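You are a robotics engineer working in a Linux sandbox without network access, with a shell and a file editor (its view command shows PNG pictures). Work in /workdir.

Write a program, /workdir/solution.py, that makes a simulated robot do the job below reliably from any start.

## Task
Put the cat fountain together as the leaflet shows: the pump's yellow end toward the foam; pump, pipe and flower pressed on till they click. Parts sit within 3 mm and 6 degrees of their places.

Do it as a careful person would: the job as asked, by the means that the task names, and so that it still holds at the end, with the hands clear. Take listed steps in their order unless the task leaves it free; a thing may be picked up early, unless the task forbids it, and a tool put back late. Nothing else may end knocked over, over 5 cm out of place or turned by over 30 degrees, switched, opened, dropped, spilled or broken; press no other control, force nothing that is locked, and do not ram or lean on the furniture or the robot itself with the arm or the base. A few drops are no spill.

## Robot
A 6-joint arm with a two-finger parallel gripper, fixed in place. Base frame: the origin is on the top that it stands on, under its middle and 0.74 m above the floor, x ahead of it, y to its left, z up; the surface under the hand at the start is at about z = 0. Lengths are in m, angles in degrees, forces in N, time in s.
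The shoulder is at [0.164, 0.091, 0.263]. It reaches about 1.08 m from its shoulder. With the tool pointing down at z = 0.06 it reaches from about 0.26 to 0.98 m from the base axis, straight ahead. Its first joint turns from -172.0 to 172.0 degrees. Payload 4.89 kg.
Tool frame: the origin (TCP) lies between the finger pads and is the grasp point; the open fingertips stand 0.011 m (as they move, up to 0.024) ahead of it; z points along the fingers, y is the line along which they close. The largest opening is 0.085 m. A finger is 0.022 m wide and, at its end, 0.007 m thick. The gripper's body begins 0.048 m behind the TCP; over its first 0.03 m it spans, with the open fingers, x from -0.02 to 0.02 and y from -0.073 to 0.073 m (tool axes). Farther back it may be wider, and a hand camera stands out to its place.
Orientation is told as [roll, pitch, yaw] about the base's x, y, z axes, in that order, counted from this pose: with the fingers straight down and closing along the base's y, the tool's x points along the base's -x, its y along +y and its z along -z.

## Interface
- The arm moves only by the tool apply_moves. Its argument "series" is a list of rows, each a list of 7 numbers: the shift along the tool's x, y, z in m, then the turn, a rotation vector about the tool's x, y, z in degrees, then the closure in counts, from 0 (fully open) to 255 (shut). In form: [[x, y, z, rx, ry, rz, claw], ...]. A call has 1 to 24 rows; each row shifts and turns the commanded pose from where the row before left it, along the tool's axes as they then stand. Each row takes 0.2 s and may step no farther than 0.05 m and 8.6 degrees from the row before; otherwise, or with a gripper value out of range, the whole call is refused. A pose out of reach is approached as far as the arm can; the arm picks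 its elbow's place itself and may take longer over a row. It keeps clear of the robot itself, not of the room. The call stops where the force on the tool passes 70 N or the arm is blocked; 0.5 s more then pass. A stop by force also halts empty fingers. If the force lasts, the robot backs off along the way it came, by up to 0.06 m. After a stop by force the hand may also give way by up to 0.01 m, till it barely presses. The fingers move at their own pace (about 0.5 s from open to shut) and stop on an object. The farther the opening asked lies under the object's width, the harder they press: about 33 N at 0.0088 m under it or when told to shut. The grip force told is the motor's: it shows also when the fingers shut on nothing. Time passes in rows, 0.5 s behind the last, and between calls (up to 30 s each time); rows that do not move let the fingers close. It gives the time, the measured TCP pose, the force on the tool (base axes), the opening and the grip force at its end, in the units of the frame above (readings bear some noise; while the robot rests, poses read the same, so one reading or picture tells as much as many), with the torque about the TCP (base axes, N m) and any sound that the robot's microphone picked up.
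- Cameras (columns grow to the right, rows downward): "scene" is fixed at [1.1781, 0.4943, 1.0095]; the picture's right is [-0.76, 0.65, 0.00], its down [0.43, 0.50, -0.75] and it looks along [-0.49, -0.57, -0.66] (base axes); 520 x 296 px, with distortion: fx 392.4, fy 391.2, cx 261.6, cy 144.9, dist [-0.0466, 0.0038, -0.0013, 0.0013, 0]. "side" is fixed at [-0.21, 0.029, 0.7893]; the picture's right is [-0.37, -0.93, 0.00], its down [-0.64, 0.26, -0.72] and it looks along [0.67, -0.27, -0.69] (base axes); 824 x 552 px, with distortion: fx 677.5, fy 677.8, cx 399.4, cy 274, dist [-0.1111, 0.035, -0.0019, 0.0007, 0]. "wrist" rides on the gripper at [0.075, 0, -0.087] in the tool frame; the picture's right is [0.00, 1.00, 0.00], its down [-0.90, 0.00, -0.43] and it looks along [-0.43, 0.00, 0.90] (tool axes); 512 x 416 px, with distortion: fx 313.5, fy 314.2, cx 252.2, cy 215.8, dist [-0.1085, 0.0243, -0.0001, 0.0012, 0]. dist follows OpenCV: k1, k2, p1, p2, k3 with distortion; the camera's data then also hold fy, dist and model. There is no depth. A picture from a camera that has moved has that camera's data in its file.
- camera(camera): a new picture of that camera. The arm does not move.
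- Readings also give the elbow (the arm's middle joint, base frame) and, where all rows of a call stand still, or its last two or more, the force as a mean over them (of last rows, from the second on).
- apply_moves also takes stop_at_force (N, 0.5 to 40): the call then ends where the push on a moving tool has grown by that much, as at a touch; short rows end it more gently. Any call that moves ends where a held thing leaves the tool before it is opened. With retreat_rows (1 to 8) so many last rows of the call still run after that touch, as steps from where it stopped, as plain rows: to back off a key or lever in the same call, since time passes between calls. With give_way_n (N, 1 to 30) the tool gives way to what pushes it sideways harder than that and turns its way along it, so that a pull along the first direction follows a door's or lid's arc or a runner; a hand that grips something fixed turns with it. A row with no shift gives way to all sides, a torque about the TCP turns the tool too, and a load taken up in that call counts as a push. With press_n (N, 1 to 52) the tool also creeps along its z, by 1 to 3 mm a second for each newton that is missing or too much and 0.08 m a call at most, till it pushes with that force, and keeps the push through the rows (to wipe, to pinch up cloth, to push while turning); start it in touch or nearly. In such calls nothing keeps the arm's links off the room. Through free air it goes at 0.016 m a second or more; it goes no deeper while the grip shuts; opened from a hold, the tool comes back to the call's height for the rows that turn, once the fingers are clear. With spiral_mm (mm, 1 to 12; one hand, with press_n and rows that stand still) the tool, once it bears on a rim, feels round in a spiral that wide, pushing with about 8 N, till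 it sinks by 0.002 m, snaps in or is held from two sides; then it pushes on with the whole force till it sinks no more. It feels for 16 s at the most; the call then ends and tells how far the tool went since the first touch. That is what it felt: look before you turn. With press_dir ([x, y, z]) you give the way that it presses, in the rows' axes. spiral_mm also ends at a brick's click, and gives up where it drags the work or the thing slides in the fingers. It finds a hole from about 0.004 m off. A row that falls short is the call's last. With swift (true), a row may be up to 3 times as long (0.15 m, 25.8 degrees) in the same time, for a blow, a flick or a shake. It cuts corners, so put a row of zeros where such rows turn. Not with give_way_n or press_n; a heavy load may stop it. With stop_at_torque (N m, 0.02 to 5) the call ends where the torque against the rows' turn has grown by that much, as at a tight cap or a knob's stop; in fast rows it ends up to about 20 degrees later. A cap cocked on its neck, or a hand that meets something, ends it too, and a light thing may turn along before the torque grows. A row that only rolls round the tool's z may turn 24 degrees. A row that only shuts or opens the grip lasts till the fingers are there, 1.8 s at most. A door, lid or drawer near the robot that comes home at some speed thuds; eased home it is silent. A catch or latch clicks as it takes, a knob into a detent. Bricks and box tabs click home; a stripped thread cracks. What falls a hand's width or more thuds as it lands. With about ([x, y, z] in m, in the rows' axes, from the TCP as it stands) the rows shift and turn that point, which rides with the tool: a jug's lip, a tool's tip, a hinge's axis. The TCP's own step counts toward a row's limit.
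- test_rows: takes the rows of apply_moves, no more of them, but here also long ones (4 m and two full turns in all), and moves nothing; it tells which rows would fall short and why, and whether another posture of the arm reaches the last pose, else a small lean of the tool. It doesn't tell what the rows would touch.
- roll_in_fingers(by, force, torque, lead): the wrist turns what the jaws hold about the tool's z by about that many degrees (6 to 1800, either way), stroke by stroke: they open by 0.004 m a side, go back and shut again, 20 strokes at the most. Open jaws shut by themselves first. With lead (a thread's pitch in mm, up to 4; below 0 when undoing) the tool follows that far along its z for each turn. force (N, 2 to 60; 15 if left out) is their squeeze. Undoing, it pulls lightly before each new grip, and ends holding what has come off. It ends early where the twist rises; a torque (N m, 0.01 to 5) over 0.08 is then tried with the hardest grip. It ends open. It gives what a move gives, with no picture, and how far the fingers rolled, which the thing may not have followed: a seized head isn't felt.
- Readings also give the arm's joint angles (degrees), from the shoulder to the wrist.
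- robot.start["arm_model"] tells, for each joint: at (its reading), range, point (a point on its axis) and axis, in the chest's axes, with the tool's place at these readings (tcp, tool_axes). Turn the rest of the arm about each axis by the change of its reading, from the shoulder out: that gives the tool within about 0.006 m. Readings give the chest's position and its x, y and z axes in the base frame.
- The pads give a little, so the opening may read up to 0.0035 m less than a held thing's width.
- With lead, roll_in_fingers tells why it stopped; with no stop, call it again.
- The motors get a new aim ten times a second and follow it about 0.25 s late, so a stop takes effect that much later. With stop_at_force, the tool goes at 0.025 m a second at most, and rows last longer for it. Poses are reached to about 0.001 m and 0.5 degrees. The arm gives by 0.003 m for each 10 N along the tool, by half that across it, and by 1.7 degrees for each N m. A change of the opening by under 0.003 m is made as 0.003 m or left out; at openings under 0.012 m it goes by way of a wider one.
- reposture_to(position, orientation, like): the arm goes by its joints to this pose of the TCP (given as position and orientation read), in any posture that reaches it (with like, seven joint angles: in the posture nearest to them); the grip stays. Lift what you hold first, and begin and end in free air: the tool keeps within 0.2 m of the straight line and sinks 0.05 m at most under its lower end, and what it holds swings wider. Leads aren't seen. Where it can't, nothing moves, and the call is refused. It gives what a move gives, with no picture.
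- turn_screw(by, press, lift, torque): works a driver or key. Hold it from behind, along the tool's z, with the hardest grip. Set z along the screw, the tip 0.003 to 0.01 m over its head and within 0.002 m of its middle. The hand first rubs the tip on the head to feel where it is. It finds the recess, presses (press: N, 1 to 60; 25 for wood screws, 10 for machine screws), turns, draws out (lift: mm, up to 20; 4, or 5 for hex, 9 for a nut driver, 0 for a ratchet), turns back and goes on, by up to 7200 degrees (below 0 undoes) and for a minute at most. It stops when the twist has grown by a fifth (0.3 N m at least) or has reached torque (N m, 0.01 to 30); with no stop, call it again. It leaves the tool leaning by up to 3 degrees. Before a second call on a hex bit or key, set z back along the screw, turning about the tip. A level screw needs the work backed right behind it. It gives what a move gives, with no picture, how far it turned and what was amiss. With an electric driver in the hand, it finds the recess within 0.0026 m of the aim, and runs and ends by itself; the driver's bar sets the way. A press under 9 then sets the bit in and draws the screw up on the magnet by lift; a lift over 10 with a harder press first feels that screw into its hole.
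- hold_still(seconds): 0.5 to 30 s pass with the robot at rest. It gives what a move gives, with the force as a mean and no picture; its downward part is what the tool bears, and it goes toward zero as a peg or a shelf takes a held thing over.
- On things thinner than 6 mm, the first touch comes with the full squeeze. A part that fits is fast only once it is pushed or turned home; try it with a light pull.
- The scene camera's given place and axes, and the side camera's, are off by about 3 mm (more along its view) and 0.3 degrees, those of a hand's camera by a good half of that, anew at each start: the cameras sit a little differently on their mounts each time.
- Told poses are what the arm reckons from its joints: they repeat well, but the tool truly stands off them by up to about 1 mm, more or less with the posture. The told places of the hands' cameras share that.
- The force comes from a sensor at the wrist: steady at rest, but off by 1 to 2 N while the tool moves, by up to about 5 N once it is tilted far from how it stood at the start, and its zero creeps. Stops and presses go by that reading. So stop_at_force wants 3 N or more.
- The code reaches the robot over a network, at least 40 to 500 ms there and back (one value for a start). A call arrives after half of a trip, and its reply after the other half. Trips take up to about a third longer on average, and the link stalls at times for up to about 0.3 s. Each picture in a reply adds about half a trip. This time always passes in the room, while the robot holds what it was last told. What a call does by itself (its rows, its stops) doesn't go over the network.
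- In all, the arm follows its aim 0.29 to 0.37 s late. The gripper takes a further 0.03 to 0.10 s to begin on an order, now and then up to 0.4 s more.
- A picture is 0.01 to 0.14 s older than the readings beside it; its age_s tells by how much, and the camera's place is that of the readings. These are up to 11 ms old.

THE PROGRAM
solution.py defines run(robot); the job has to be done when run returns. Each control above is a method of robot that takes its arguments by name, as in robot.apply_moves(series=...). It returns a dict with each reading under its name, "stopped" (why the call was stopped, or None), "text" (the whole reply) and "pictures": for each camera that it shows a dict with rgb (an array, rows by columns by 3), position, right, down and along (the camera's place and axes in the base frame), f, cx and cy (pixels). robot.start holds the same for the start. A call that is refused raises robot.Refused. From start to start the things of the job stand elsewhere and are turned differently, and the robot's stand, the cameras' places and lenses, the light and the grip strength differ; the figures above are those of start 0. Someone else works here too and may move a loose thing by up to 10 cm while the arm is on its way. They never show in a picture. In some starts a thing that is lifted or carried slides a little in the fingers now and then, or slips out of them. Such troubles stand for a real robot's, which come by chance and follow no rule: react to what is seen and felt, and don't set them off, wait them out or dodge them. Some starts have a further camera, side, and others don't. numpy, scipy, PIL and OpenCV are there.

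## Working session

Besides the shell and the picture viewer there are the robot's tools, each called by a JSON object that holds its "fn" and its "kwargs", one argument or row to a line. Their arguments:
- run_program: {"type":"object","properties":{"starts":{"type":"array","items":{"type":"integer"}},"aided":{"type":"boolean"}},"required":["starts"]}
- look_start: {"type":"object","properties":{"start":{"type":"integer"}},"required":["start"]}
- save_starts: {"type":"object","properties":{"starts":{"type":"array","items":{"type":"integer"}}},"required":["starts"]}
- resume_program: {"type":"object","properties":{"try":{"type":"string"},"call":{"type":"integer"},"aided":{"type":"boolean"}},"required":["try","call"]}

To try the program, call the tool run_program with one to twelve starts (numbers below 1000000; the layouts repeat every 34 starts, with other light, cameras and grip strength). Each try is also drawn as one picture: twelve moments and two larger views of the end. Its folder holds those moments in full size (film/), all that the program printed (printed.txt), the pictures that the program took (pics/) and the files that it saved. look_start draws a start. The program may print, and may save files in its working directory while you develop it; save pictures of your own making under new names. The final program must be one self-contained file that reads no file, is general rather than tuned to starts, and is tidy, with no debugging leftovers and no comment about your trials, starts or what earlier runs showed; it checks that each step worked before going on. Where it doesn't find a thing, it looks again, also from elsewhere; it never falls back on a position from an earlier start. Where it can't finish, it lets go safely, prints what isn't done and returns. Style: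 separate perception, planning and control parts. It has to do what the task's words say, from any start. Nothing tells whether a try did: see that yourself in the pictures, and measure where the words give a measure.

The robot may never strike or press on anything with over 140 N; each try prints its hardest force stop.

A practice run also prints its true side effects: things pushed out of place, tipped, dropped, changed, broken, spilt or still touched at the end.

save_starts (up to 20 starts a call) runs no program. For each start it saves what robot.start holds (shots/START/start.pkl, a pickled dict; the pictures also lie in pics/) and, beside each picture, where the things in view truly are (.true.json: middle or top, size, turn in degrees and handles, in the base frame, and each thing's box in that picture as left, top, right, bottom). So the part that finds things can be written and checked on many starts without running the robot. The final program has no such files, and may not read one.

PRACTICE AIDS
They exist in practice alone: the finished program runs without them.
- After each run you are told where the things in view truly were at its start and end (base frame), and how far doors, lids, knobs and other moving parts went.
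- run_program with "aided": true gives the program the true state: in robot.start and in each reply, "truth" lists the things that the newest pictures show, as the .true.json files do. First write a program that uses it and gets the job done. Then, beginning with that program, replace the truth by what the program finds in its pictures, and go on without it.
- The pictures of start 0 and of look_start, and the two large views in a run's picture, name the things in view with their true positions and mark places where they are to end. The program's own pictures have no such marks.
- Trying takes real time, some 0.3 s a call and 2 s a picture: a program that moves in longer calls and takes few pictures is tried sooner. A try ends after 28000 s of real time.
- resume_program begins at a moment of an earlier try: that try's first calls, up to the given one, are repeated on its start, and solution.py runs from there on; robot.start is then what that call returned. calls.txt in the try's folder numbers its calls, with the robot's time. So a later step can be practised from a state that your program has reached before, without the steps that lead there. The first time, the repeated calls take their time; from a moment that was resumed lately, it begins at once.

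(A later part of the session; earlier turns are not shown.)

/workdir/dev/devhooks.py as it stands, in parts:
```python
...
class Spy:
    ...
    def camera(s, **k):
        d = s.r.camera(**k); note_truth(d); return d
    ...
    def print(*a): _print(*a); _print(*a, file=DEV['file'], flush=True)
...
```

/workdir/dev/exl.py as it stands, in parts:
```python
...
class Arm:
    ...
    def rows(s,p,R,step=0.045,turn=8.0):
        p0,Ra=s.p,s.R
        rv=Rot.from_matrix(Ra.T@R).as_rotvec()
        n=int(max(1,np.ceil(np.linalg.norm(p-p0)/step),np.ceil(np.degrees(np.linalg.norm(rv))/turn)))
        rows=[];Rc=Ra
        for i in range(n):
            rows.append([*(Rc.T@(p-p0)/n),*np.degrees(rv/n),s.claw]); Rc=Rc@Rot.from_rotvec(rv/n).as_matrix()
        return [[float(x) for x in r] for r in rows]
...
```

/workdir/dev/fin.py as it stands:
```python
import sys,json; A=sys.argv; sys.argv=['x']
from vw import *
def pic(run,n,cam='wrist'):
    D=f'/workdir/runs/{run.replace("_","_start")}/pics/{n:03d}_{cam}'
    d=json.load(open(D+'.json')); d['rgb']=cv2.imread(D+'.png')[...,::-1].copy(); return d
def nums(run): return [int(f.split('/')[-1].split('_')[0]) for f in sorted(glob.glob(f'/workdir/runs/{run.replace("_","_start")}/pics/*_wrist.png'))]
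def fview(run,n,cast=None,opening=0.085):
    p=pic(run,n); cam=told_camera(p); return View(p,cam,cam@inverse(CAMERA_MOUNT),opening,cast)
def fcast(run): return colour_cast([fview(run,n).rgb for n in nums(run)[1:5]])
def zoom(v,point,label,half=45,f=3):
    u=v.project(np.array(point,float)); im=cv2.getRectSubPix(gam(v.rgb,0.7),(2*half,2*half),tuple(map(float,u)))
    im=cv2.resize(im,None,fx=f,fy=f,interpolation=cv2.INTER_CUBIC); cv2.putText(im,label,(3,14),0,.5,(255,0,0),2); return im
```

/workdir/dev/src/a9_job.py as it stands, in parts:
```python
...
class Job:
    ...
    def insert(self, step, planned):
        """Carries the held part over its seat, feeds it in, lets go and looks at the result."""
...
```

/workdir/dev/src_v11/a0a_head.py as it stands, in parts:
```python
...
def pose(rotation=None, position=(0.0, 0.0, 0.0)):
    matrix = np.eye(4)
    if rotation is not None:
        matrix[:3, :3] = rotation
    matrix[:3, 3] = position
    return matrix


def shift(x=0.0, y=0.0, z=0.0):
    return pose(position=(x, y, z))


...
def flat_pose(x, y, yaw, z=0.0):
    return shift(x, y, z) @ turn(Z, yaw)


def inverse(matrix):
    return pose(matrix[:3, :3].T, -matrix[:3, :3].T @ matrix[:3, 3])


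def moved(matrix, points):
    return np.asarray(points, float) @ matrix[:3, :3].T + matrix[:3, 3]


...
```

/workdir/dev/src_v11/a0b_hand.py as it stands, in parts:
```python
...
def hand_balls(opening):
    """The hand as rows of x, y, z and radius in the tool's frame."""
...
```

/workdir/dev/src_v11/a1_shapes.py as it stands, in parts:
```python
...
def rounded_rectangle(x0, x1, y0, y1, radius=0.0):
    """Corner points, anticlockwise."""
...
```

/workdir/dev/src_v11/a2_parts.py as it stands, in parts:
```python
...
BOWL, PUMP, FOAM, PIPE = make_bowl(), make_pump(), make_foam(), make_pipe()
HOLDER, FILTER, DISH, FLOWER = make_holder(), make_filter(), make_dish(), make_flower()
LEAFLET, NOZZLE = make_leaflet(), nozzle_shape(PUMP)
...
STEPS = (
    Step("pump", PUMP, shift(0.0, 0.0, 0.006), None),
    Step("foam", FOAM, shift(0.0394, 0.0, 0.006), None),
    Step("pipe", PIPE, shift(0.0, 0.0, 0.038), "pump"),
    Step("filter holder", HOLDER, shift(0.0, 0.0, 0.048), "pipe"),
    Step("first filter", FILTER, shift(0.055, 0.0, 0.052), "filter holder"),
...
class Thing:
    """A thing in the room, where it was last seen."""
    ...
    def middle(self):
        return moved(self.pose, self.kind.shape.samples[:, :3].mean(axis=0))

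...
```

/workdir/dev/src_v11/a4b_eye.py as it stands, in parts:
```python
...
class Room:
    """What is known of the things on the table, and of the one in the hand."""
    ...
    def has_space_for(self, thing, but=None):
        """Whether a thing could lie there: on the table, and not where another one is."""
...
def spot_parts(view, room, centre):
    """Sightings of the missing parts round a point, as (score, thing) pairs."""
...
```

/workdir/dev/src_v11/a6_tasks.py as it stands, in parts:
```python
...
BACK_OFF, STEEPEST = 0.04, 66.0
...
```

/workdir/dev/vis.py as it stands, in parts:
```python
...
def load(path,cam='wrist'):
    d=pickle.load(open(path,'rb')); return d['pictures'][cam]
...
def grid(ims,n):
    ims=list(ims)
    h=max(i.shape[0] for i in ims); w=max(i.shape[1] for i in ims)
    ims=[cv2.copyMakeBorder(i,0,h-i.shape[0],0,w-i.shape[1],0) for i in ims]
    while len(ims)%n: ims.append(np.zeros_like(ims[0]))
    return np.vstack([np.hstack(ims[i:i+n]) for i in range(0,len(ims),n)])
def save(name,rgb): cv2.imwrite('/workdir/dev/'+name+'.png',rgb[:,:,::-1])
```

View /workdir/dev/a.png

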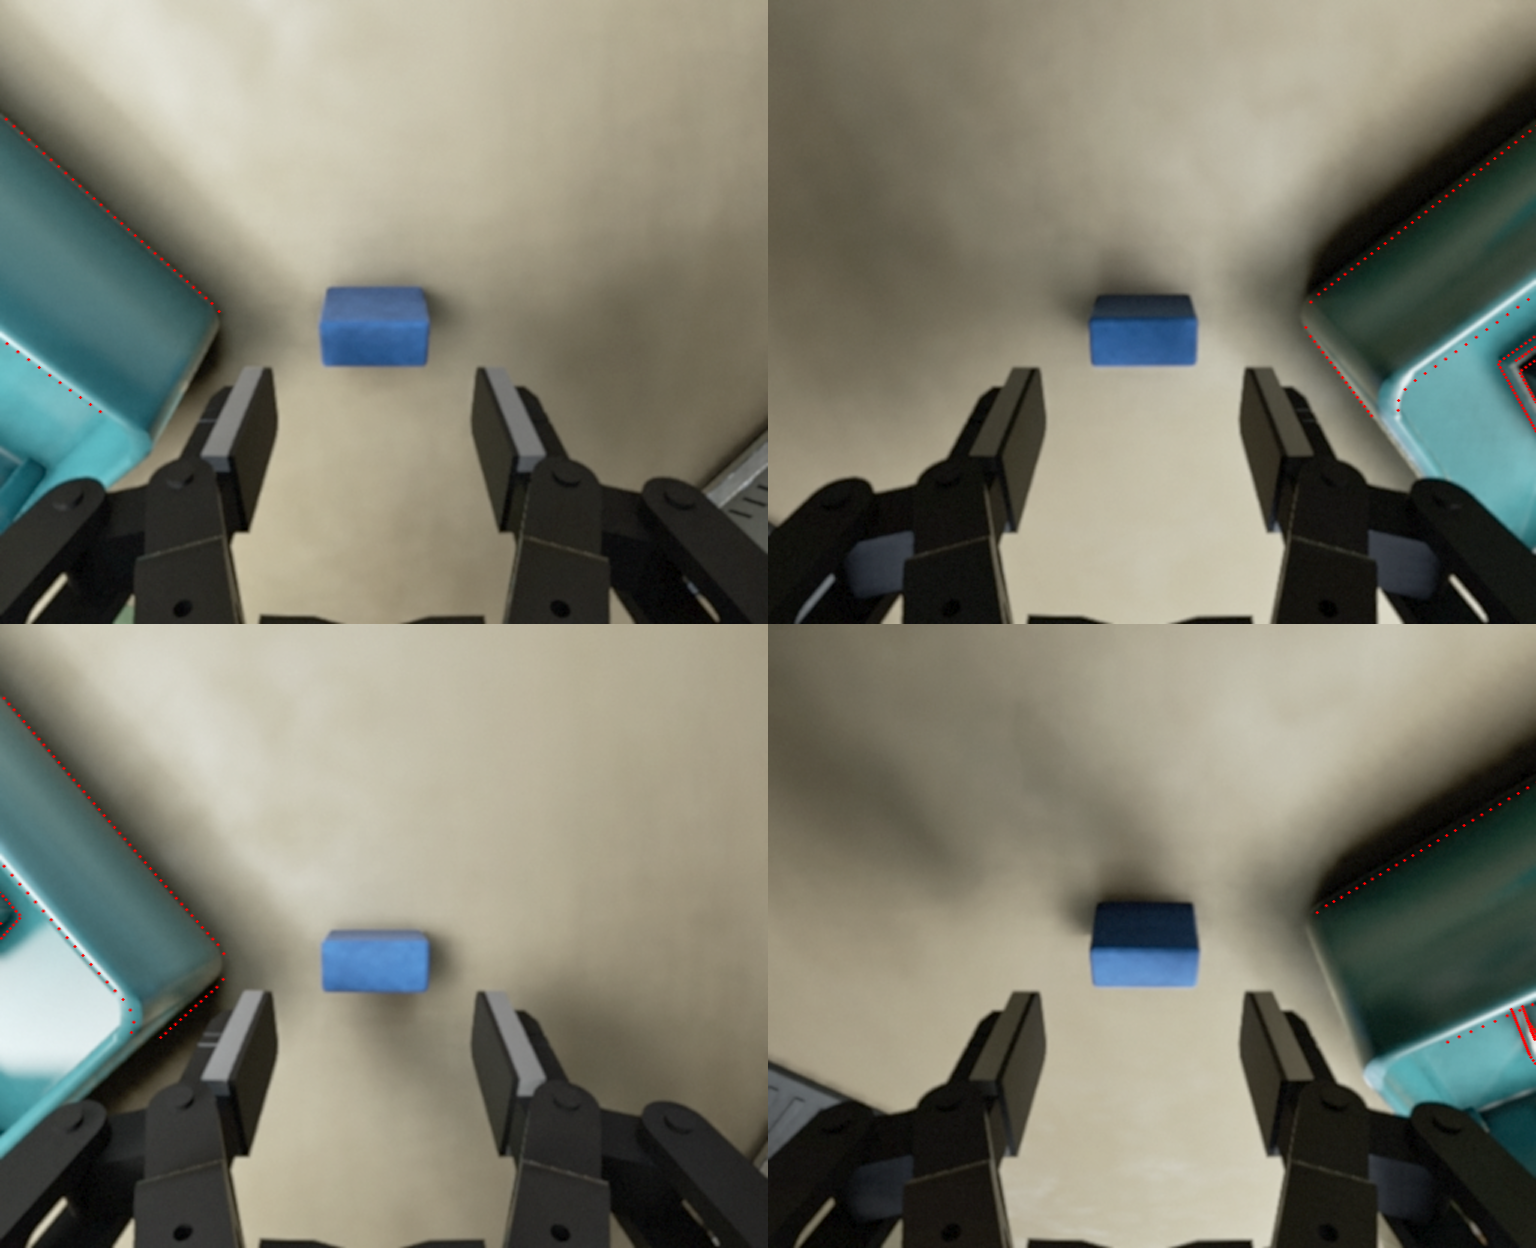

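```bash
cd /workdir/dev; cat > t_142c.py <<'EOF'
from fin import *
run='047_142'; B=flat_pose(0.6805,-0.0295,86)
rim=np.array([(*p,0.07) for p in rounded_rectangle(-0.1,0.1,-0.075,0.075,0.0105)])
rim=np.vstack([np.linspace(a,b,30) for a,b in zip(rim,np.roll(rim,-1,axis=0))])
for n in (86,96,106,115,124):
    v=fview(run,n); pick=v.tool@shift(z=BACK_OFF); q=moved(inverse(pick)@B,rim); q=q[np.abs(q[:,0])<0.02]; q=q[np.abs(q[:,1])<0.09]
    i=np.argmin(np.abs(q[:,1])); print(n,'rim in tool frame at the pick, mm',np.round(q[i]*1e3,1),end='  ')
    # finger opening from the picture is about 54 mm
    print()
for o in (0.043,0.048,0.054):
    h=hand_balls(o); h=h[(h[:,0]==0)&(h[:,1]>0)&(h[:,3]==0)]; print(o,[(round(a*1e3),round(b*1e3)) for a,b in h[:,1:3] if -0.065<b<-0.01][4:])
EOF
python3 t_142c.py; grep -h -B3 "fingers met" ../runs/0{2[5-9],3,4}*/log.txt | grep -E "stopped|>" | cut -c1-200 | head
```

```text
86 rim in tool frame at the pick, mm [ -4.7 -60.3 -33.1]  
96 rim in tool frame at the pick, mm [  4.7  60.8 -32.8]  
106 rim in tool frame at the pick, mm [ 10.6 -60.1 -30.2]  
115 rim in tool frame at the pick, mm [-11.2  60.5 -31.7]  
124 rim in tool frame at the pick, mm [-14.9 -59.8 -29.4]  
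0.043 [(15, -34), (17, -28), (19, -21), (22, -15), (22, -15), (39, -15), (39, -15), (44, -19), (49, -24), (54, -28), (54, -28), (56, -35), (58, -42), (61, -48), (63, -55), (65, -62)]
0.048 [(17, -35), (19, -28), (22, -22), (24, -16), (24, -16), (42, -16), (42, -16), (47, -20), (51, -25), (56, -29), (56, -29), (58, -37), (61, -44), (63, -52), (65, -60)]
0.054 [(18, -35), (21, -29), (24, -23), (27, -17), (27, -17), (43, -11), (45, -17), (45, -17), (50, -21), (54, -26), (59, -30), (59, -30), (61, -38), (63, -45), (64, -53), (66, -60)]
[518]    > stopped in row 5: the force on the tool changed by as much as was asked; 
[533]    > stopped in row 7: the force on the tool changed by as much as was asked; 
[560]    > stopped in row 7: the force on the tool changed by as much as was asked; 
[602]    > stopped in row 6: the force on the tool changed by as much as was asked; 
[641]    > stopped in row 6: the force on the tool changed by as much as was asked; 
[662]    > stopped in row 8: the force on the tool changed by as much as was asked; 
[690]    > stopped in row 3: the force on the tool changed by as much as was asked; 
```

```bash
cd /workdir/dev; cat > t_136c.py <<'EOF'
from fin import *
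run='047_136'; cast=fcast(run); log=lambda *a:None
P=np.array((0.126,-0.236,0.011)); ims=[]; rows=[]
room=Room(Thing(BOWL,flat_pose(0.598,-0.195,-23)),Thing(LEAFLET,flat_pose(0.529,-0.632,180)))
room.loose=[Thing(HOLDER,flat_pose(0.344,-0.193,66)),Thing(FILTER,flat_pose(0.44,-0.413,12)),Thing(FILTER,flat_pose(0.319,-0.41,-5)),Thing(DISH,flat_pose(0.76,-0.412,168)),Thing(FLOWER,flat_pose(0.204,-0.45,-48))]
for s in STEPS[:2]: room.seated[s.name]=Thing(s.kind,room.bowl.pose@s.seat)
N=[n for n in nums(run) if 14<=n<=51 or 113<=n<=235][int(A[1])::2]
for n in N:
    v=fview(run,n,cast); c=v.camera[:3,3]-v.camera[:3,2]*(v.camera[2,3]-.03)/v.camera[2,2]
    for s,t in sorted(spot_parts(v,room,c),key=lambda a:-a[0]):
        if s>0.17 and room.has_space_for(t):
            true=np.linalg.norm(t.middle()-P)<0.03
            rows.append((n,float(s),true,t.middle(),t.pose[2,2]>.9,moved(inverse(room.leaflet.pose),t.middle()),float(np.linalg.norm(v.camera[:3,3]-t.middle())),zoom(v,t.middle(),f'{n} {s:.2f}',45,2))); break
pickle.dump(rows,open(f'r136_{A[1]}.pkl','wb'))
EOF
(OMP_NUM_THREADS=1 python3 t_136c.py 0 & OMP_NUM_THREADS=1 python3 t_136c.py 1; wait); python3 - <<'EOF'
import pickle,numpy as np,sys; sys.path.insert(0,'/workdir/dev')
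from vis import *
R=sorted(sum((pickle.load(open(f'/workdir/dev/r136_{i}.pkl','rb')) for i in (0,1)),[]),key=lambda r:r[0])
for r in R: print(r[0],'%.2f'%r[1],'TRUE' if r[2] else '    ',r[3][:2].round(2),'up' if r[4] else 'ly','leaf',r[5][:2].round(2),'%.2f'%r[6])
save('a',grid([r[7] for r in R][:32],8))
EOF
```

```text
[0] spot [('pipe', 0.21, None)]
[0] spot []
[0] spot []
[0] spot [('pipe', 0.32, None), ('pipe', 0.25, None), ('pipe', 0.24, None), ('pipe', 0.21, None), ('pipe', 0.18, None), ('pipe', 0.17, None), ('pipe', 0.17, None), ('pipe', 0.17, None)]
[0] spot []
[0] spot []
[0] spot [('pipe', 0.19, None)]
[0] spot []
[0] spot [('pipe', 0.19, None), ('pipe', 0.18, None), ('pipe', 0.17, None)]
[0] spot [('pipe', 0.31, None), ('pipe', 0.28, None), ('pipe', 0.18, None), ('pipe', 0.18, None)]
[0] spot []
[0] spot [('pipe', 0.3, None), ('pipe', 0.29, None), ('pipe', 0.27, None), ('pipe', 0.27, None), ('pipe', 0.25, None), ('pipe', 0.21, None)]
[0] spot [('pipe', 0.28, None), ('pipe', 0.26, None), ('pipe', 0.25, None), ('pipe', 0.25, None), ('pipe', 0.24, None), ('pipe', 0.22, None)]
[0] spot [('pipe', 0.23, None), ('pipe', 0.23, None), ('pipe', 0.22, None), ('pipe', 0.19, None)]
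[0] spot [('pipe', 0.3, None), ('pipe', 0.26, None), ('pipe', 0.21, None), ('pipe', 0.21, None)]
[0] spot []
[0] spot [('pipe', 0.22, None)]
[0] spot [('pipe', 0.23, None), ('pipe', 0.22, None), ('pipe', 0.18, None)]
[0] spot []
[0] spot []
[0] spot [('pipe', 0.28, None), ('pipe', 0.27, None), ('pipe', 0.22, None), ('pipe', 0.21, None)]
[0] spot [('pipe', 0.19, None)]
[0] spot [('pipe', 0.18, None)]
[0] spot [('pipe', 0.17, None)]
[0] spot []
[0] spot [('pipe', 0.28, None), ('pipe', 0.27, None), ('pipe', 0.23, None)]
[0] spot [('pipe', 0.26, None), ('pipe', 0.22, None), ('pipe', 0.17, None)]
[0] spot []
[0] spot [('pipe', 0.31, None), ('pipe', 0.3, None)]
[0] spot [('pipe', 0.21, None)]
[0] spot [('pipe', 0.17, None)]
[0] spot []
[0] spot [('pipe', 0.19, None)]
[0] spot [('pipe', 0.19, None)]
[0] spot []
[0] spot []
[0] spot [('pipe', 0.27, None), ('pipe', 0.19, None), ('pipe', 0.17, None)]
[0] spot [('pipe', 0.29, None)]
[0] spot [('pipe', 0.27, None), ('pipe', 0.27, None), ('pipe', 0.26, None), ('pipe', 0.24, None), ('pipe', 0.22, None), ('pipe', 0.22, None), ('pipe', 0.21, None), ('pipe', 0.18, None)]
[0] spot [('pipe', 0.25, None), ('pipe', 0.24, None)]
[0] spot [('pipe', 0.3, None), ('pipe', 0.3, None), ('pipe', 0.27, None), ('pipe', 0.25, None), ('pipe', 0.22, None)]
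[0] spot [('pipe', 0.3, None), ('pipe', 0.28, None), ('pipe', 0.19, None), ('pipe', 0.17, None), ('pipe', 0.17, None)]
[0] spot [('pipe', 0.22, None), ('pipe', 0.2, None), ('pipe', 0.19, None), ('pipe', 0.18, None), ('pipe', 0.17, None)]
[0] spot []
[0] spot [('pipe', 0.21, None), ('pipe', 0.18, None)]
[0] spot [('pipe', 0.21, None), ('pipe', 0.19, None), ('pipe', 0.19, None)]
[0] spot []
[0] spot [('pipe', 0.17, None)]
[0] spot [('pipe', 0.23, None)]
[0] spot [('pipe', 0.22, None), ('pipe', 0.2, None), ('pipe', 0.18, None), ('pipe', 0.17, None), ('pipe', 0.17, None)]
[0] spot [('pipe', 0.34, None)]
[0] spot [('pipe', 0.25, None)]
[0] spot [('pipe', 0.2, None), ('pipe', 0.17, None)]
[0] spot [('pipe', 0.27, None), ('pipe', 0.25, None), ('pipe', 0.23, None), ('pipe', 0.19, None), ('pipe', 0.17, None), ('pipe', 0.17, None)]
[0] spot [('pipe', 0.26, None), ('pipe', 0.24, None), ('pipe', 0.24, None)]
[0] spot [('pipe', 0.24, None), ('pipe', 0.18, None), ('pipe', 0.17, None)]
[0] spot []
[0] spot [('pipe', 0.22, None), ('pipe', 0.21, None), ('pipe', 0.2, None), ('pipe', 0.2, None), ('pipe', 0.17, None)]
[0] spot []
[0] spot [('pipe', 0.17, None), ('pipe', 0.17, None)]
[0] spot []
[0] spot []
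[0] spot []
[0] spot []
17 0.21      [ 0.15 -0.25] up leaf [ 0.38 -0.38] 0.44
20 0.21      [1.19 0.1 ] ly leaf [-0.66 -0.73] 0.58
36 0.19      [ 0.56 -0.5 ] up leaf [-0.03 -0.13] 0.45
40 0.18      [1.19 0.17] ly leaf [-0.66 -0.8 ] 0.20
43 0.17      [1.19 0.13] ly leaf [-0.66 -0.76] 0.21
51 0.30      [1.18 0.14] ly leaf [-0.66 -0.78] 0.25
113 0.26      [ 1.12 -0.09] ly leaf [-0.59 -0.54] 0.36
115 0.23      [ 1.   -0.25] ly leaf [-0.47 -0.38] 0.36
117 0.30      [ 0.73 -0.1 ] ly leaf [-0.2  -0.53] 0.31
122 0.22      [ 1.01 -0.32] ly leaf [-0.48 -0.31] 0.41
131 0.28      [ 0.4  -0.35] ly leaf [ 0.12 -0.28] 0.32
133 0.19      [ 0.31 -0.5 ] ly leaf [ 0.21 -0.13] 0.28
137 0.18      [ 0.66 -0.49] up leaf [-0.13 -0.14] 0.29
144 0.28      [ 0.14 -0.43] ly leaf [ 0.39 -0.2 ] 0.32
146 0.26      [ 0.32 -0.55] ly leaf [ 0.21 -0.08] 0.34
151 0.31      [ 0.34 -0.54] ly leaf [ 0.19 -0.09] 0.30
155 0.21      [ 0.35 -0.54] ly leaf [ 0.18 -0.09] 0.37
157 0.19      [ 0.35 -0.54] ly leaf [ 0.18 -0.09] 0.29
164 0.19 TRUE [ 0.12 -0.23] ly leaf [ 0.41 -0.4 ] 0.20
172 0.21      [1.19 0.1 ] ly leaf [-0.66 -0.73] 0.28
176 0.30      [ 0.79 -0.21] ly leaf [-0.26 -0.42] 0.41
179 0.25      [ 0.56 -0.44] ly leaf [-0.03 -0.19] 0.47
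181 0.22      [ 1.03 -0.49] ly leaf [-0.5  -0.14] 0.52
183 0.30      [ 0.46 -0.17] ly leaf [ 0.07 -0.46] 0.41
193 0.21      [ 0.5  -0.07] up leaf [ 0.02 -0.56] 0.50
195 0.23      [ 0.77 -0.58] ly leaf [-0.24 -0.05] 0.48
200 0.34      [ 0.35 -0.54] ly leaf [ 0.18 -0.09] 0.44
202 0.22      [0.78 0.  ] up leaf [-0.25 -0.63] 0.43
208 0.25 TRUE [ 0.12 -0.23] ly leaf [ 0.41 -0.4 ] 0.20
213 0.20      [1.19 0.11] ly leaf [-0.66 -0.74] 0.26
216 0.22      [ 1.07 -0.12] ly leaf [-0.54 -0.51] 0.36
218 0.26      [ 0.89 -0.17] ly leaf [-0.36 -0.46] 0.31
220 0.17      [ 0.95 -0.39] ly leaf [-0.42 -0.24] 0.32
```

View /workdir/dev/a.png

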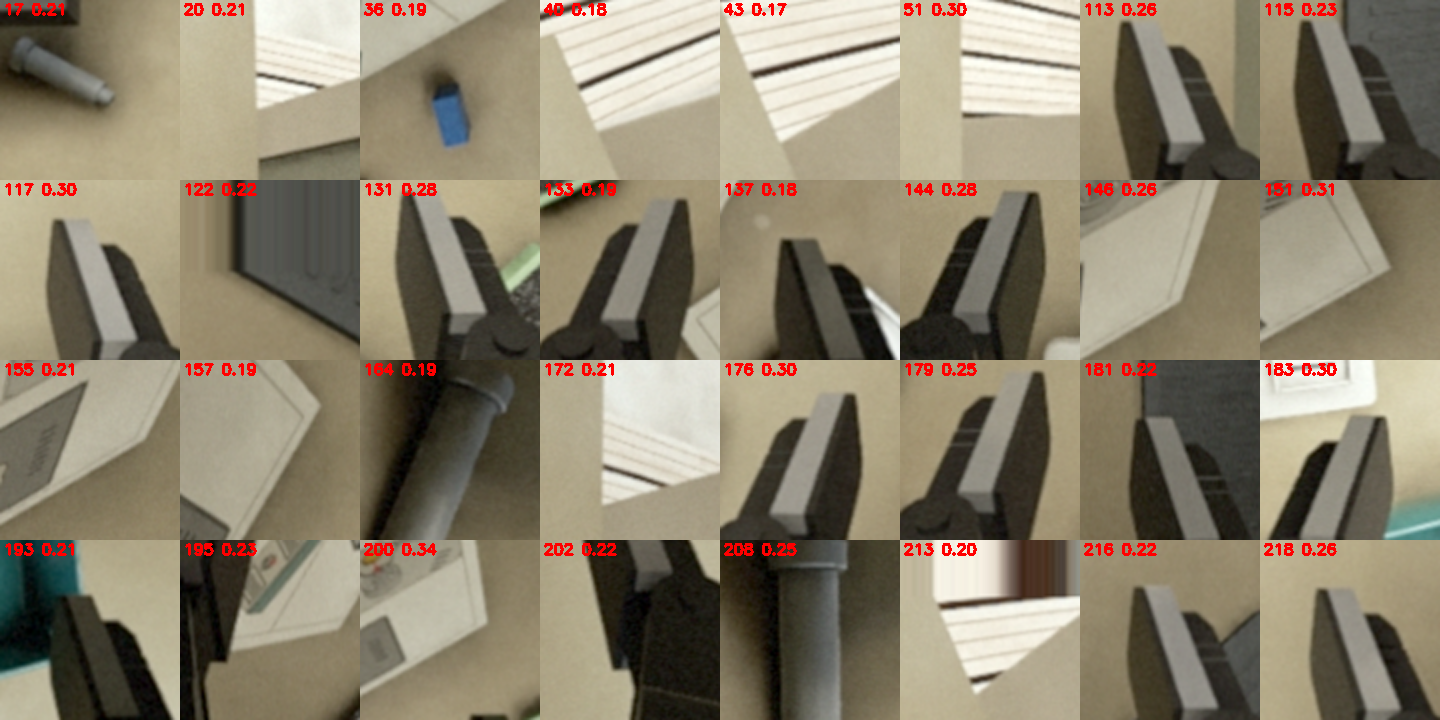

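```bash
cd /workdir/dev; ls; ls src; wc -l src/*; cat build.py
```

```text
a.png
allstarts.pkl
b.png
ba.py
ba2.py
brief.sh
build.py
c.png
cal0.txt
common.py
crop.py
d.png
devhooks.py
e.py
e1.py
e2.py
e3.py
e4.py
e5.py
e6.py
eq_src.pkl
eq_src_v11.pkl
exl.py
exp1.py
exp2.py
exp3.py
exp_tail.py
explore_lib.py
fin.py
h1.txt
h2.txt
kin.py
l0.txt
l1.txt
last.py
lay.py
layouts.txt
leaflets.pkl
lib.py
m2.py
mkexp.py
move.txt
move1.txt
noz.pkl
p120.pkl
par.sh
plain.txt
plan_after.txt
plan_before.txt
proto_models.py
r136_0.pkl
r136_1.pkl
rect.py
rega0.pkl
rega1.pkl
regb0.pkl
regb1.pkl
resume.py
s0.txt
s1.txt
selfcol.py
sheet0.png
sheet1.png
sheet2.png
show.sh
sight
slides.py
spot_after.txt
spot_before.txt
src
src_v1
src_v10
src_v11
src_v2
src_v3
src_v4
src_v5
src_v6
src_v7
src_v8
src_v9
st_a.py
st_b.py
st_c.py
st_d.py
stress.py
sub.py
t_116.py
t_120.py
t_120b.py
t_120c.py
t_132.py
t_132b.py
t_132c.py
t_132d.py
t_132e.py
t_136.py
t_136b.py
t_136c.py
t_142.py
t_142b.py
t_142c.py
t_admit.py
t_c.py
t_cal.py
t_cal2.py
t_cast.py
t_cast2.py
t_cast3.py
t_col.py
t_cols.py
t_dbg.py
t_dbg2.py
t_drops.py
t_eq.py
t_exam.py
t_f.py
t_fallen.py
t_fallen2.py
t_find.py
t_flat.py
t_flower.py
t_held.py
t_hit.py
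t_hit2.py
t_hue.py
t_land.py
t_leaf.py
t_leaf2.py
t_mem.py
t_noway.py
t_noz.py
t_noz2.py
t_noz3.py
t_noz4.py
t_order.py
t_perch.py
t_pipe.py
t_plan.py
t_pole.py
t_reg.py
t_rigid.py
t_self.py
t_settle.py
t_sight.py
t_slips.py
t_sliver.py
t_spot.py
t_stand.py
t_strip.py
t_true_hold.py
t_x.py
t_y.py
t_yaw.py
t_zoom.py
tumble.txt
tumble1.txt
vis.py
vw.py
a0a_head.py
a0b_hand.py
a1_shapes.py
a2_parts.py
a3_fit.py
a4a_find.py
a4b_eye.py
a5_plan.py
a6_tasks.py
a7_arm.py
a8_scout.py
a9_job.py
   144 src/a0a_head.py
    39 src/a0b_hand.py
   122 src/a1_shapes.py
   297 src/a2_parts.py
   220 src/a3_fit.py
   137 src/a4a_find.py
   356 src/a4b_eye.py
   172 src/a5_plan.py
   274 src/a6_tasks.py
    91 src/a7_arm.py
   206 src/a8_scout.py
   358 src/a9_job.py
  2416 total
import sys,re,lib
src=lib.source()
if 'final' in sys.argv:
    src=''.join(l for l in src.splitlines(True) if not l.rstrip().endswith('#dev'))
else:
    src+=open('/workdir/dev/devhooks.py').read()
    for a in sys.argv[1:]: src+=open(a).read()
compile(src,'solution.py','exec')
open('/workdir/solution.py','w').write(src); print(len(src.splitlines()),'lines')
```

```bash
cd /workdir/dev; cat src/a4b_eye*
```

```text
# ======================================================================================
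# Perception: the record of the room
# ======================================================================================

class Room:
    """What is known of the things on the table, and of the one in the hand."""

    def __init__(self, bowl, leaflet):
        self.bowl, self.leaflet = bowl, leaflet
        self.loose, self.seated = [], {}
        self.held, self.hold = None, None
        self.fallen = set()
        self.berth = 0.012  # the extra distance that is kept from the leaflet

    def rests(self, kind):
        """The ways in which a kind may lie now."""
        return kind.rests + (kind.tumbles if kind in self.fallen else [])

    def fountain(self):
        return [self.bowl] + list(self.seated.values())

    def move_fountain(self, bowl_pose):
        before, self.bowl.pose = inverse(self.bowl.pose), levelled(bowl_pose)
        for thing in self.seated.values():
            thing.pose = self.bowl.pose @ before @ thing.pose

    def seat(self, step):
        """Where a step's part belongs: square with the bowl, and centred by the part that takes it."""
        seat = self.bowl.pose @ step.seat
        for base in STEPS:
            if base.name == step.base:
                seat[:2, 3] = (self.seated[base.name].pose @ inverse(base.seat) @ step.seat)[:2, 3]
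        return seat

    def unseat(self, step, where):
        """Takes back a step whose part is not in its place after all, so that it is fetched again from this pose."""
        thing = self.seated.pop(step.name)
        thing.pose, thing.perched = where, True
        self.loose.append(thing)

    def is_seat(self, step, where):
        """Whether a step's part at this pose is in its place, or only lacks the press that makes it click."""
        error = inverse(nearest_variant(step.kind, self.bowl.pose @ step.seat, where)) @ where
        points = outline_points(step.kind)
        rise = (moved(error, points) - points)[:, 2].max()
        return (np.linalg.norm(error[:2, 3]) < 0.0028 and turn_between(error, np.eye(4)) < 5
                and rise < (0.0045 if step.kind.knob else 0.0035))

    def missing(self):
        """The kinds of the parts whose places are not known."""
        kinds = [step.kind for step in STEPS if step.name not in self.seated]
        for thing in self.loose + ([self.held] if self.held else []):
            kinds.remove(thing.kind)
        return kinds

    def fixtures(self):
        """The leaflet, the wall behind it and the wall of the corner to its left."""
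        walls = Solid.box((-3, 0.08, 0), (3, 1, 3)), Solid.box((-3, -3, 0), (-0.72, 1, 3))
        return ([solid.at(self.leaflet.pose, self.berth) for solid in LEAFLET.shape.solids]
                + [wall.at(self.leaflet.pose) for wall in walls])

    def obstacles(self, but=None):
        """The solids to keep clear of. Loose things get a margin, a slim one if a perched part is to be taken."""
        margin = 0.001 if but and but.perched else 0.004
        solids = self.fixtures() + [solid for thing in self.fountain() if thing is not but for solid in thing.solids()]
        return solids + [solid.at(thing.pose, margin) for thing in self.loose if thing is not but
                         for solid in thing.kind.shape.solids]

    def screens(self, but=None):
        """The solids that can hide something."""
        things = [self.leaflet] + self.fountain() + self.loose + ([self.held] if self.held else [])
        stand = [solid.at(np.eye(4), 0.005) for solid in STAND]
        return stand + [solid for thing in things if thing is not but for solid in thing.solids()]

    def cells(self, size):
        """Points of the table in front of the leaflet, as far as the arm reaches."""
        grid = np.array(list(itertools.product(np.arange(-0.56, 0.57, size), np.arange(-0.7, 0.01, size), [0.0])))
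        grid = moved(self.leaflet.pose, grid)
        radius = np.linalg.norm(grid[:, :2] - SHOULDER[:2], axis=1)
        return grid[(radius > 0.17) & (radius < 1.08)]

    def spots(self):
        """Places to put a part down: well inside the table."""
        cells = self.cells(0.05)
        x, y, _ = moved(inverse(self.leaflet.pose), cells).T
        return cells[(np.abs(x) < 0.34) & (y > -0.61) & (y < -0.15), :2]

    def has_space_for(self, thing, but=None):
        """Whether a thing could lie there: on the table, and not where another one is."""
        x, y = (inverse(self.leaflet.pose) @ thing.pose)[:2, 3]
        footprint = moved(thing.pose, outline_points(thing.kind))[:, :2]
        footprint += 0.003 * unit(thing.middle()[:2] - footprint)  # it may touch another
        points = np.array([(*point, z, 0.0) for point in footprint for z in (0.002, 0.006)])
        others = [solid for other in self.fountain() + self.loose if other is not but for solid in other.solids()]
        return abs(x) < 0.65 and -0.8 < y < 0.08 and Bodies(STAND + others).gap(points) > -0.0015

    def gap_round(self, thing):
        """How near a part is to the nearest other known thing; below zero if it would lie in it."""
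        points = moved(thing.pose, outline_points(thing.kind))
        others = [solid for other in self.fountain() + self.loose if other is not thing for solid in other.solids()]
        return Bodies(others).gap(np.c_[points, np.zeros(len(points))])

    def could_be_missing(self, sightings):
        """Those of some (score, thing) pairs that may show a missing part: trays first, as others may lie on them."""
        for score, thing in sorted(sightings, key=lambda sighting: (not sighting[1].kind.tray, -sighting[0])):
            if score > 0.7 * thing.kind.plain and thing.kind in self.missing() and self.has_space_for(thing):
                yield score, thing

    def admit(self, sightings, margin):
        """Records the best sightings of the missing parts, as far as they are plain by this margin."""
        for score, thing in self.could_be_missing(sightings):
            if score > thing.kind.plain + margin:
                self.loose.append(thing)

    def hunches(self, sightings):
        """A few faint sightings that are worth a closer look."""
        things = []
        for _, thing in self.could_be_missing(sightings):
            if not any(map(thing.is_like, things)):
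                things.append(thing)
        return things[:5]


def find_landmarks(views):
    """The bowl and the leaflet that stands behind it, as things; None if either does not show."""
    bowls = [found for view in views for found in Overhead(view, (0.3, 0.0), 1.0, 0.004, STAND).find(BOWL)]
    bowl = max(bowls, key=lambda found: found.score, default=Found(np.eye(4), 0.0))
    leaflet = Found(np.eye(4), 0.0)
    for view in views:
        for found in Overhead(view, bowl.pose[:2, 3], 0.9, 0.008).find(LEAFLET, 10):
            x, y = (inverse(found.pose) @ bowl.pose)[:2, 3]
            if abs(x) < 0.5 and -0.7 < y < -0.12 and inverse(found.pose)[1, 3] < -0.25 and found.score > leaflet.score:
                leaflet = found
    log("landmarks", bowl.score, leaflet.score, off_truth(BOWL, bowl.pose))  #dev
    if bowl.score < 0.22 or leaflet.score < 0.3:
        return None
    return Thing(BOWL, levelled(bowl.pose)), Thing(LEAFLET, levelled(leaflet.pose))


def calibrate(views, thing, solids):
    """How the hand camera's place is to be corrected, and a thing's pose, from views all round the thing."""
    def sight(view):
        return Sight(view, thing.kind.shape,
                     lambda x: inverse(view.camera @ nudge(x[3:])) @ thing.pose @ flat_pose(*x[:3]),
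                     view.blockers(solids))

    fit = fit_edges([sight(view) for view in views], (0.003, 0.003, 1.5, 0.002, 0.002, 0.003, 0.2, 0.2, 0.2), 12.0)
    return nudge(fit.x[3:]), Found(thing.pose @ flat_pose(*fit.x[:3]), fit.score)


def measure_leaflet(views, room):
    """The leaflet's pose from pictures that each show a piece of its outline."""
    def sight(view):
        return Sight(view, LEAFLET.shape, lambda x: inverse(view.camera) @ room.leaflet.pose @ flat_pose(*x),
                     view.blockers(room.screens(room.leaflet)))

    fit = fit_edges([sight(view) for view in views], (0.01, 0.01, 1.0), 24.0, 1.5)
    log("leaflet", fit.x * (1e3, 1e3, 1), fit.score, fit.count)  #dev
    return room.leaflet.pose @ flat_pose(*fit.x) if fit.score > 0.6 and fit.count > 30 else room.leaflet.pose


def spot_parts(view, room, centre):
    """Sightings of the missing parts round a point, as (score, thing) pairs."""
    overhead = Overhead(view, centre, 0.45, 0.002, room.screens())
    sightings = [(found.score, Thing(kind, found.pose)) for kind in set(room.missing())
                 for found in overhead.find(kind, 4, room.rests(kind))]
    log("spot", [(t.kind.name, round(float(s), 2), off_truth(t.kind, t.pose)) for s, t in sightings if s > 0.75 * t.kind.plain])  #dev
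    return sightings


def unexplained(view, room):
    """The view without those edges of the known things that show, so that they cannot pass for a missing part's."""
    sights = [Sight(view, thing.kind.shape, lambda x, thing=thing: inverse(view.camera) @ thing.pose,
                    view.blockers(room.screens(thing))) for thing in room.fountain() + room.loose]
    scan = EdgeScan(sights, np.zeros(1), np.ones(1), 2.5)
    return view.without(scan.points[ndimage.binary_opening(scan.peaks.max(axis=1) > 0.4, np.ones(5))])


def contradiction(view, shape, where):
    """How many explained edges show where the shape would hide them, for each edge of its own."""
    place = inverse(view.camera) @ where
    behind = view.explained + 0.012 * unit(view.explained)
    hidden = np.any([solid.at(place, -0.002).hides(behind) for solid in shape.solids], axis=0)
    return hidden.sum() / max(1, len(shape.visible(place)[0]))


def spot_perched(view, room, kind, centre, half_width):
    """Sightings of a fallen part on or against another thing, as (score, thing) pairs."""
    cell = 0.003 if kind.large else 0.002
    searches = [(Overhead(view, centre, half_width, cell, STAND + room.leaflet.solids()), 0.006)]
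    if kind.tray or "filter holder" in room.seated:
        searches.append((Overhead(view, room.bowl.pose[:2, 3], 0.12 + kind.radius, cell), 0.06))
    things = [Thing(kind, guess, perched=True) for overhead, height in searches
              for rest in room.rests(kind) + kind.leans
              for guess in overhead.candidates(kind.anywhere, raised(rest, height), 3)]
    things = [thing for thing in things if room.gap_round(thing) < 0.02]
    rough = sorted((measure_perched([view], room, thing, restarts=False) for thing in things), key=lambda f: -f.score)
    found = [measure_perched([view], room, Thing(kind, where)) for where, _ in rough[:5]]
    log("perched", [(round(float(s), 2), off_truth(kind, p), round(p[2, 3] * 1e3), round(angle_between(p[:3, 2], Z))) for p, s in found if s > 0.15])  #dev
    return [(score, Thing(kind, where, perched=True)) for where, score in found]


def settle_perched(views, room, sightings):
    """The thing that some sightings show, going by pictures from several sides; None if they come to nothing."""
    guesses = [guess for _, guess in sorted(sightings, key=lambda sighting: -sighting[0])[:10]]
    fits = sorted((measure_perched(views, room, guess) for guess in guesses), key=lambda found: -found.score)
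    log("examined", [(round(float(s), 2), off_truth(guesses[0].kind, p), round(p[2, 3] * 1e3), round(angle_between(p[:3, 2], Z)), round(room.gap_round(Thing(guesses[0].kind, p)) * 1e3)) for p, s in fits[:5]])  #dev
    things = [Thing(guesses[0].kind, where, perched=True) for where, score in fits if score > 0.3]
    return next((going_by_nozzle(views, thing) for thing in things if -0.005 < room.gap_round(thing) < 0.02), None)


def settle_fallen(views, room, sighted):
    """How a fallen part lies, which one picture cannot tell for sure: as a thing, or None if it does not show."""
    kind = sighted.kind
    overheads = [Overhead(view, sighted.middle(), 0.03 + kind.radius, 0.0015, room.screens()) for view in views]
    guesses = [Thing(kind, found.pose) for overhead in overheads for rest in room.rests(kind)
               for found in overhead.find(kind, 2, [rest])[:1]]
    scores = [measure_perched(views, room, guess, 0.0012, restarts=False).score for guess in guesses]
    score, thing = max(zip(scores, guesses), key=lambda sighting: sighting[0], default=(0.0, sighted))
    askew = measure_perched(views, room, thing)
    log("fallen", kind.name, sorted({(round(float(s), 2), round(angle_between(g.pose[:3, 2], Z))) for s, g in zip(scores, guesses)})[::-1][:7], off_truth(kind, thing.pose), "askew", askew.score, distance(askew.pose, thing.pose) * 1e3, turn_between(askew.pose, thing.pose))  #dev
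    if askew.score > score + 0.12:
        score, thing = askew.score, Thing(kind, askew.pose, perched=True)
    return going_by_nozzle(views, thing) if score > 0.7 * kind.plain else None


def going_by_nozzle(views, thing):
    """A pump on its side or end has much the same outline when rolled half round, so its nozzle decides."""
    def score(where):
        sights = [Sight(view, NOZZLE, lambda x, eye=inverse(view.camera): eye @ where @ shift(*x), view.blockers())
                  for view in views]
        return fit_edges(sights, np.full(3, 0.0008), 6.0, 1.3).score

    if thing.kind is not PUMP or abs(thing.pose[2, 2]) > 0.7:
        return thing
    rolled = thing.pose @ shift(z=0.016) @ turn(X, 180) @ shift(z=-0.016)
    log("nozzle", score(thing.pose), score(rolled))  #dev
    return replace(thing, pose=max(thing.pose, rolled, key=score))


def measure_perched(views, room, thing, doubt=0.016, restarts=True):
    """As measure_askew, but the score also counts the colours, and what the part shows and hides."""
    shape, screens = thing.kind.anywhere.shape, [solid.at(shift(z=-doubt / 2)) for solid in room.screens(thing)]
    where, score = measure_askew(views, thing, screens, doubt, restarts)
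    return Found(where, score * np.mean([plainness(view, shape, where, screens)
                                         / (1 + 8 * contradiction(view, shape, where)) for view in views]))


def measure_lying(view, room, thing):
    """A loose part's pose from a close picture. Nearby fits compete, as it may have been nudged or turned."""
    if thing.perched:
        log("lying perched", measure_perched([view], room, thing, 0.006, False).score, off_truth(thing.kind, measure_perched([view], room, thing, 0.006, False).pose))  #dev
        return measure_perched([view], room, thing, 0.006, restarts=False)
    kind, screens = thing.kind, room.screens(thing)
    best = recognise(view, kind, thing.pose, screens)
    rests = kind.rests if best.score < 0.5 and not kind.tumbles else [kind.rest_like(thing.pose)]
    for found in Overhead(view, thing.pose[:2, 3], 0.16, 0.0015, screens).find(kind, 3, rests):
        possible = distance(found.pose, thing.pose) < 0.13 and room.has_space_for(Thing(kind, found.pose), thing)
        if possible and found.score > best.score + 0.05:
            upright = abs(found.pose[2, 2]) > 0.99
            best = found._replace(pose=nearest_variant(kind, found.pose, thing.pose)) if upright else found
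    log("lying", kind.name, best.score, off_truth(kind, best.pose), distance(best.pose, thing.pose) * 1e3)  #dev
    return best


def measure_held(view, room, expected):
    """The pose of the part in the fingers, and whether it has slid from where it is expected.

    Depth is hard to see, so each freer account has to earn its freedom by a better fit.
    """
    thing, closing = room.held, view.tool[:3, 1]
    shape = thing.kind.shape
    if thing.kind.soft:
        across = abs(closing @ expected[:3, 1]) > 0.7
        shape = foam_shape(width=view.opening) if across else foam_shape(thickness=view.opening)
    level = unit(cross(closing, -Z))
    pads = moved(view.tool, (0.0, 0.0, tip_reach(room.hold.width) - PAD))
    pivot = pose(np.column_stack([level, closing, cross(level, closing)]), pads)
    swing = 0.03 if thing.kind.large else 0.08
    accounts = (((0.001, 0.0007, 0.0004, 0.3, 0.6, 0.6), 9.0, 0.0),      # held fast
                ((0.0007, 0.0007, 0.0004, 0.3, 4.0, 0.6), 24.0, swing),  # swung about the line of the jaws
                ((0.0007, 0.0007, 0.0004, 0.3, 0.6, 5.0), 20.0, 0.06),   # twisted about the vertical
                ((0.0007, 0.0007, 0.005, 0.4, 1.0, 4.0), 30.0, 0.07),    # sagged under its weight
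                ((0.004, 0.001, 0.005, 1.5, 8.0, 4.0), 30.0, 0.15))      # pushed askew
    screens = room.screens(thing)
    fits = [refit(view, shape, expected, sigma, screens, pivot, reach, 1.6) for sigma, reach, _ in accounts]
    best = int(np.argmax([found.score - handicap for found, (*_, handicap) in zip(fits, accounts)]))
    if fits[best].score < 0.35:
        guesses = [pivot @ turn(Y, angle) @ inverse(pivot) @ expected for angle in range(-90, 91, 10)]
        sigma = (0.004, 0.0007, 0.004, 0.4, 4.0, 1.0)
        swung = max((refit(view, shape, guess, sigma, screens, pivot, 30.0, 1.6) for guess in guesses),
                    key=lambda found: found.score * share_seen(view, shape, found.pose, screens))
        log("far swing", swung.score, fits[best].score, (inverse(pivot) @ swung.pose @ inverse(expected) @ pivot)[:3, 3] * 1e3, rotation_vector(inverse(pivot) @ swung.pose @ inverse(expected) @ pivot))  #dev
        if swung.score > max(0.35, fits[best].score + 0.15):
            return swung, True
    c = inverse(pivot) @ fits[best].pose @ inverse(expected) @ pivot  #dev
    log("held", thing.kind.name, ["fast", "slid-swung", "slid-twist", "slid-sag", "slid-free"][best], c[:3, 3] * 1e3, rotation_vector(c), np.array([f.score for f in fits]))  #dev
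    return fits[best], best > 0


def measure_fountain(view, room, guess, rough=False):
    """The bowl's pose, judged by all that is in it too; None where too little of it shows.

    A mere strip of the rim tells little, so it only trims the guess, unless that is rough.
    """
    before = inverse(view.camera) @ guess
    change = guess @ inverse(room.bowl.pose)

    def sight(thing):
        after = inverse(room.bowl.pose) @ thing.pose
        others = [solid.at(change) for other in room.fountain() if other is not thing for solid in other.solids()]
        others += room.held.solids() if room.held else []
        return Sight(view, thing.kind.shape, lambda x: before @ flat_pose(*x) @ after, view.blockers(others))

    sights = [sight(thing) for thing in room.fountain()]
    fit = fit_edges(sights, (0.0007, 0.0007, 0.3, 0.0003), 4.0)
    if rough or fit.count > 250:
        fit = fit_edges(sights, (0.003, 0.003, 1.5, 0.0003), 12.0)
    log("fountain", fit.x * [1e3, 1e3, 1, 1e3], fit.score, fit.count, off_truth(BOWL, guess @ flat_pose(*fit.x[:3])))  #dev
    return Found(guess @ flat_pose(*fit.x[:3]), fit.score) if fit.count >= 70 else None


def find_fountain(view, room):
    """The bowl's pose after it has been moved; None if it does not show."""
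    cover = room.seated.get("dish", room.bowl)
    rest = shift(z=cover.pose[2, 3])
    overhead = Overhead(view, cover.pose[:2, 3], 0.25, 0.002, room.held.solids() if room.held else [])
    guesses = [levelled(guess) @ turn(Z, yaw) for guess in overhead.candidates(cover.kind, rest, 3) for yaw in (0, 180)]
    found = [measure_fountain(view, room, guess, True) for guess in guesses if turn_between(guess, room.bowl.pose) < 90]
    return max(filter(None, found), default=None,
               key=lambda sighting: sighting.score + 0.15 * (distance(sighting.pose, room.bowl.pose) < 0.008))


def measure_flat(view, room, thing, seat):
    """The pose of a part that lies flat on its seat."""
    sigma = (0.0015, 0.0015, 0.0003, 0.1, 0.1, min(5.0, np.degrees(0.0025 / thing.kind.radius)))
    where, score = refit(view, thing.kind.shape, seat, sigma, room.screens(thing), reach=16.0, slack=1.3)
    return Found(raised(levelled(where), seat[2, 3]), score)


def measure_askew(views, thing, screens, doubt=0.006, restarts=True):
    """The pose of a part that may lean on something, with its edges up to about this far higher or lower."""
    pivot, lean = pose(position=thing.middle()), min(20.0, np.degrees(doubt / thing.kind.radius))
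    level_axes = thing.pose[:3, np.argsort(np.abs(thing.pose[2, :3]))[:2]].T

    def fit_from(tilted):
        after = tilted @ inverse(pivot) @ thing.pose
        sights = [Sight(view, thing.kind.shape, lambda x, eye=inverse(view.camera): eye @ pivot @ nudge(x) @ after,
                        view.blockers(screens)) for view in views]
        fit = fit_edges(sights, (0.003, 0.003, doubt / 3, lean / 3, lean / 3, 4.0), 16.0, 1.3)
        return Found(pivot @ nudge(fit.x) @ after, fit.score)

    tilts = [np.eye(4)] + [turn(axis, angle) for axis in level_axes for angle in (lean, -lean) if restarts]
    return max(map(fit_from, tilts), key=lambda found: found.score)
```

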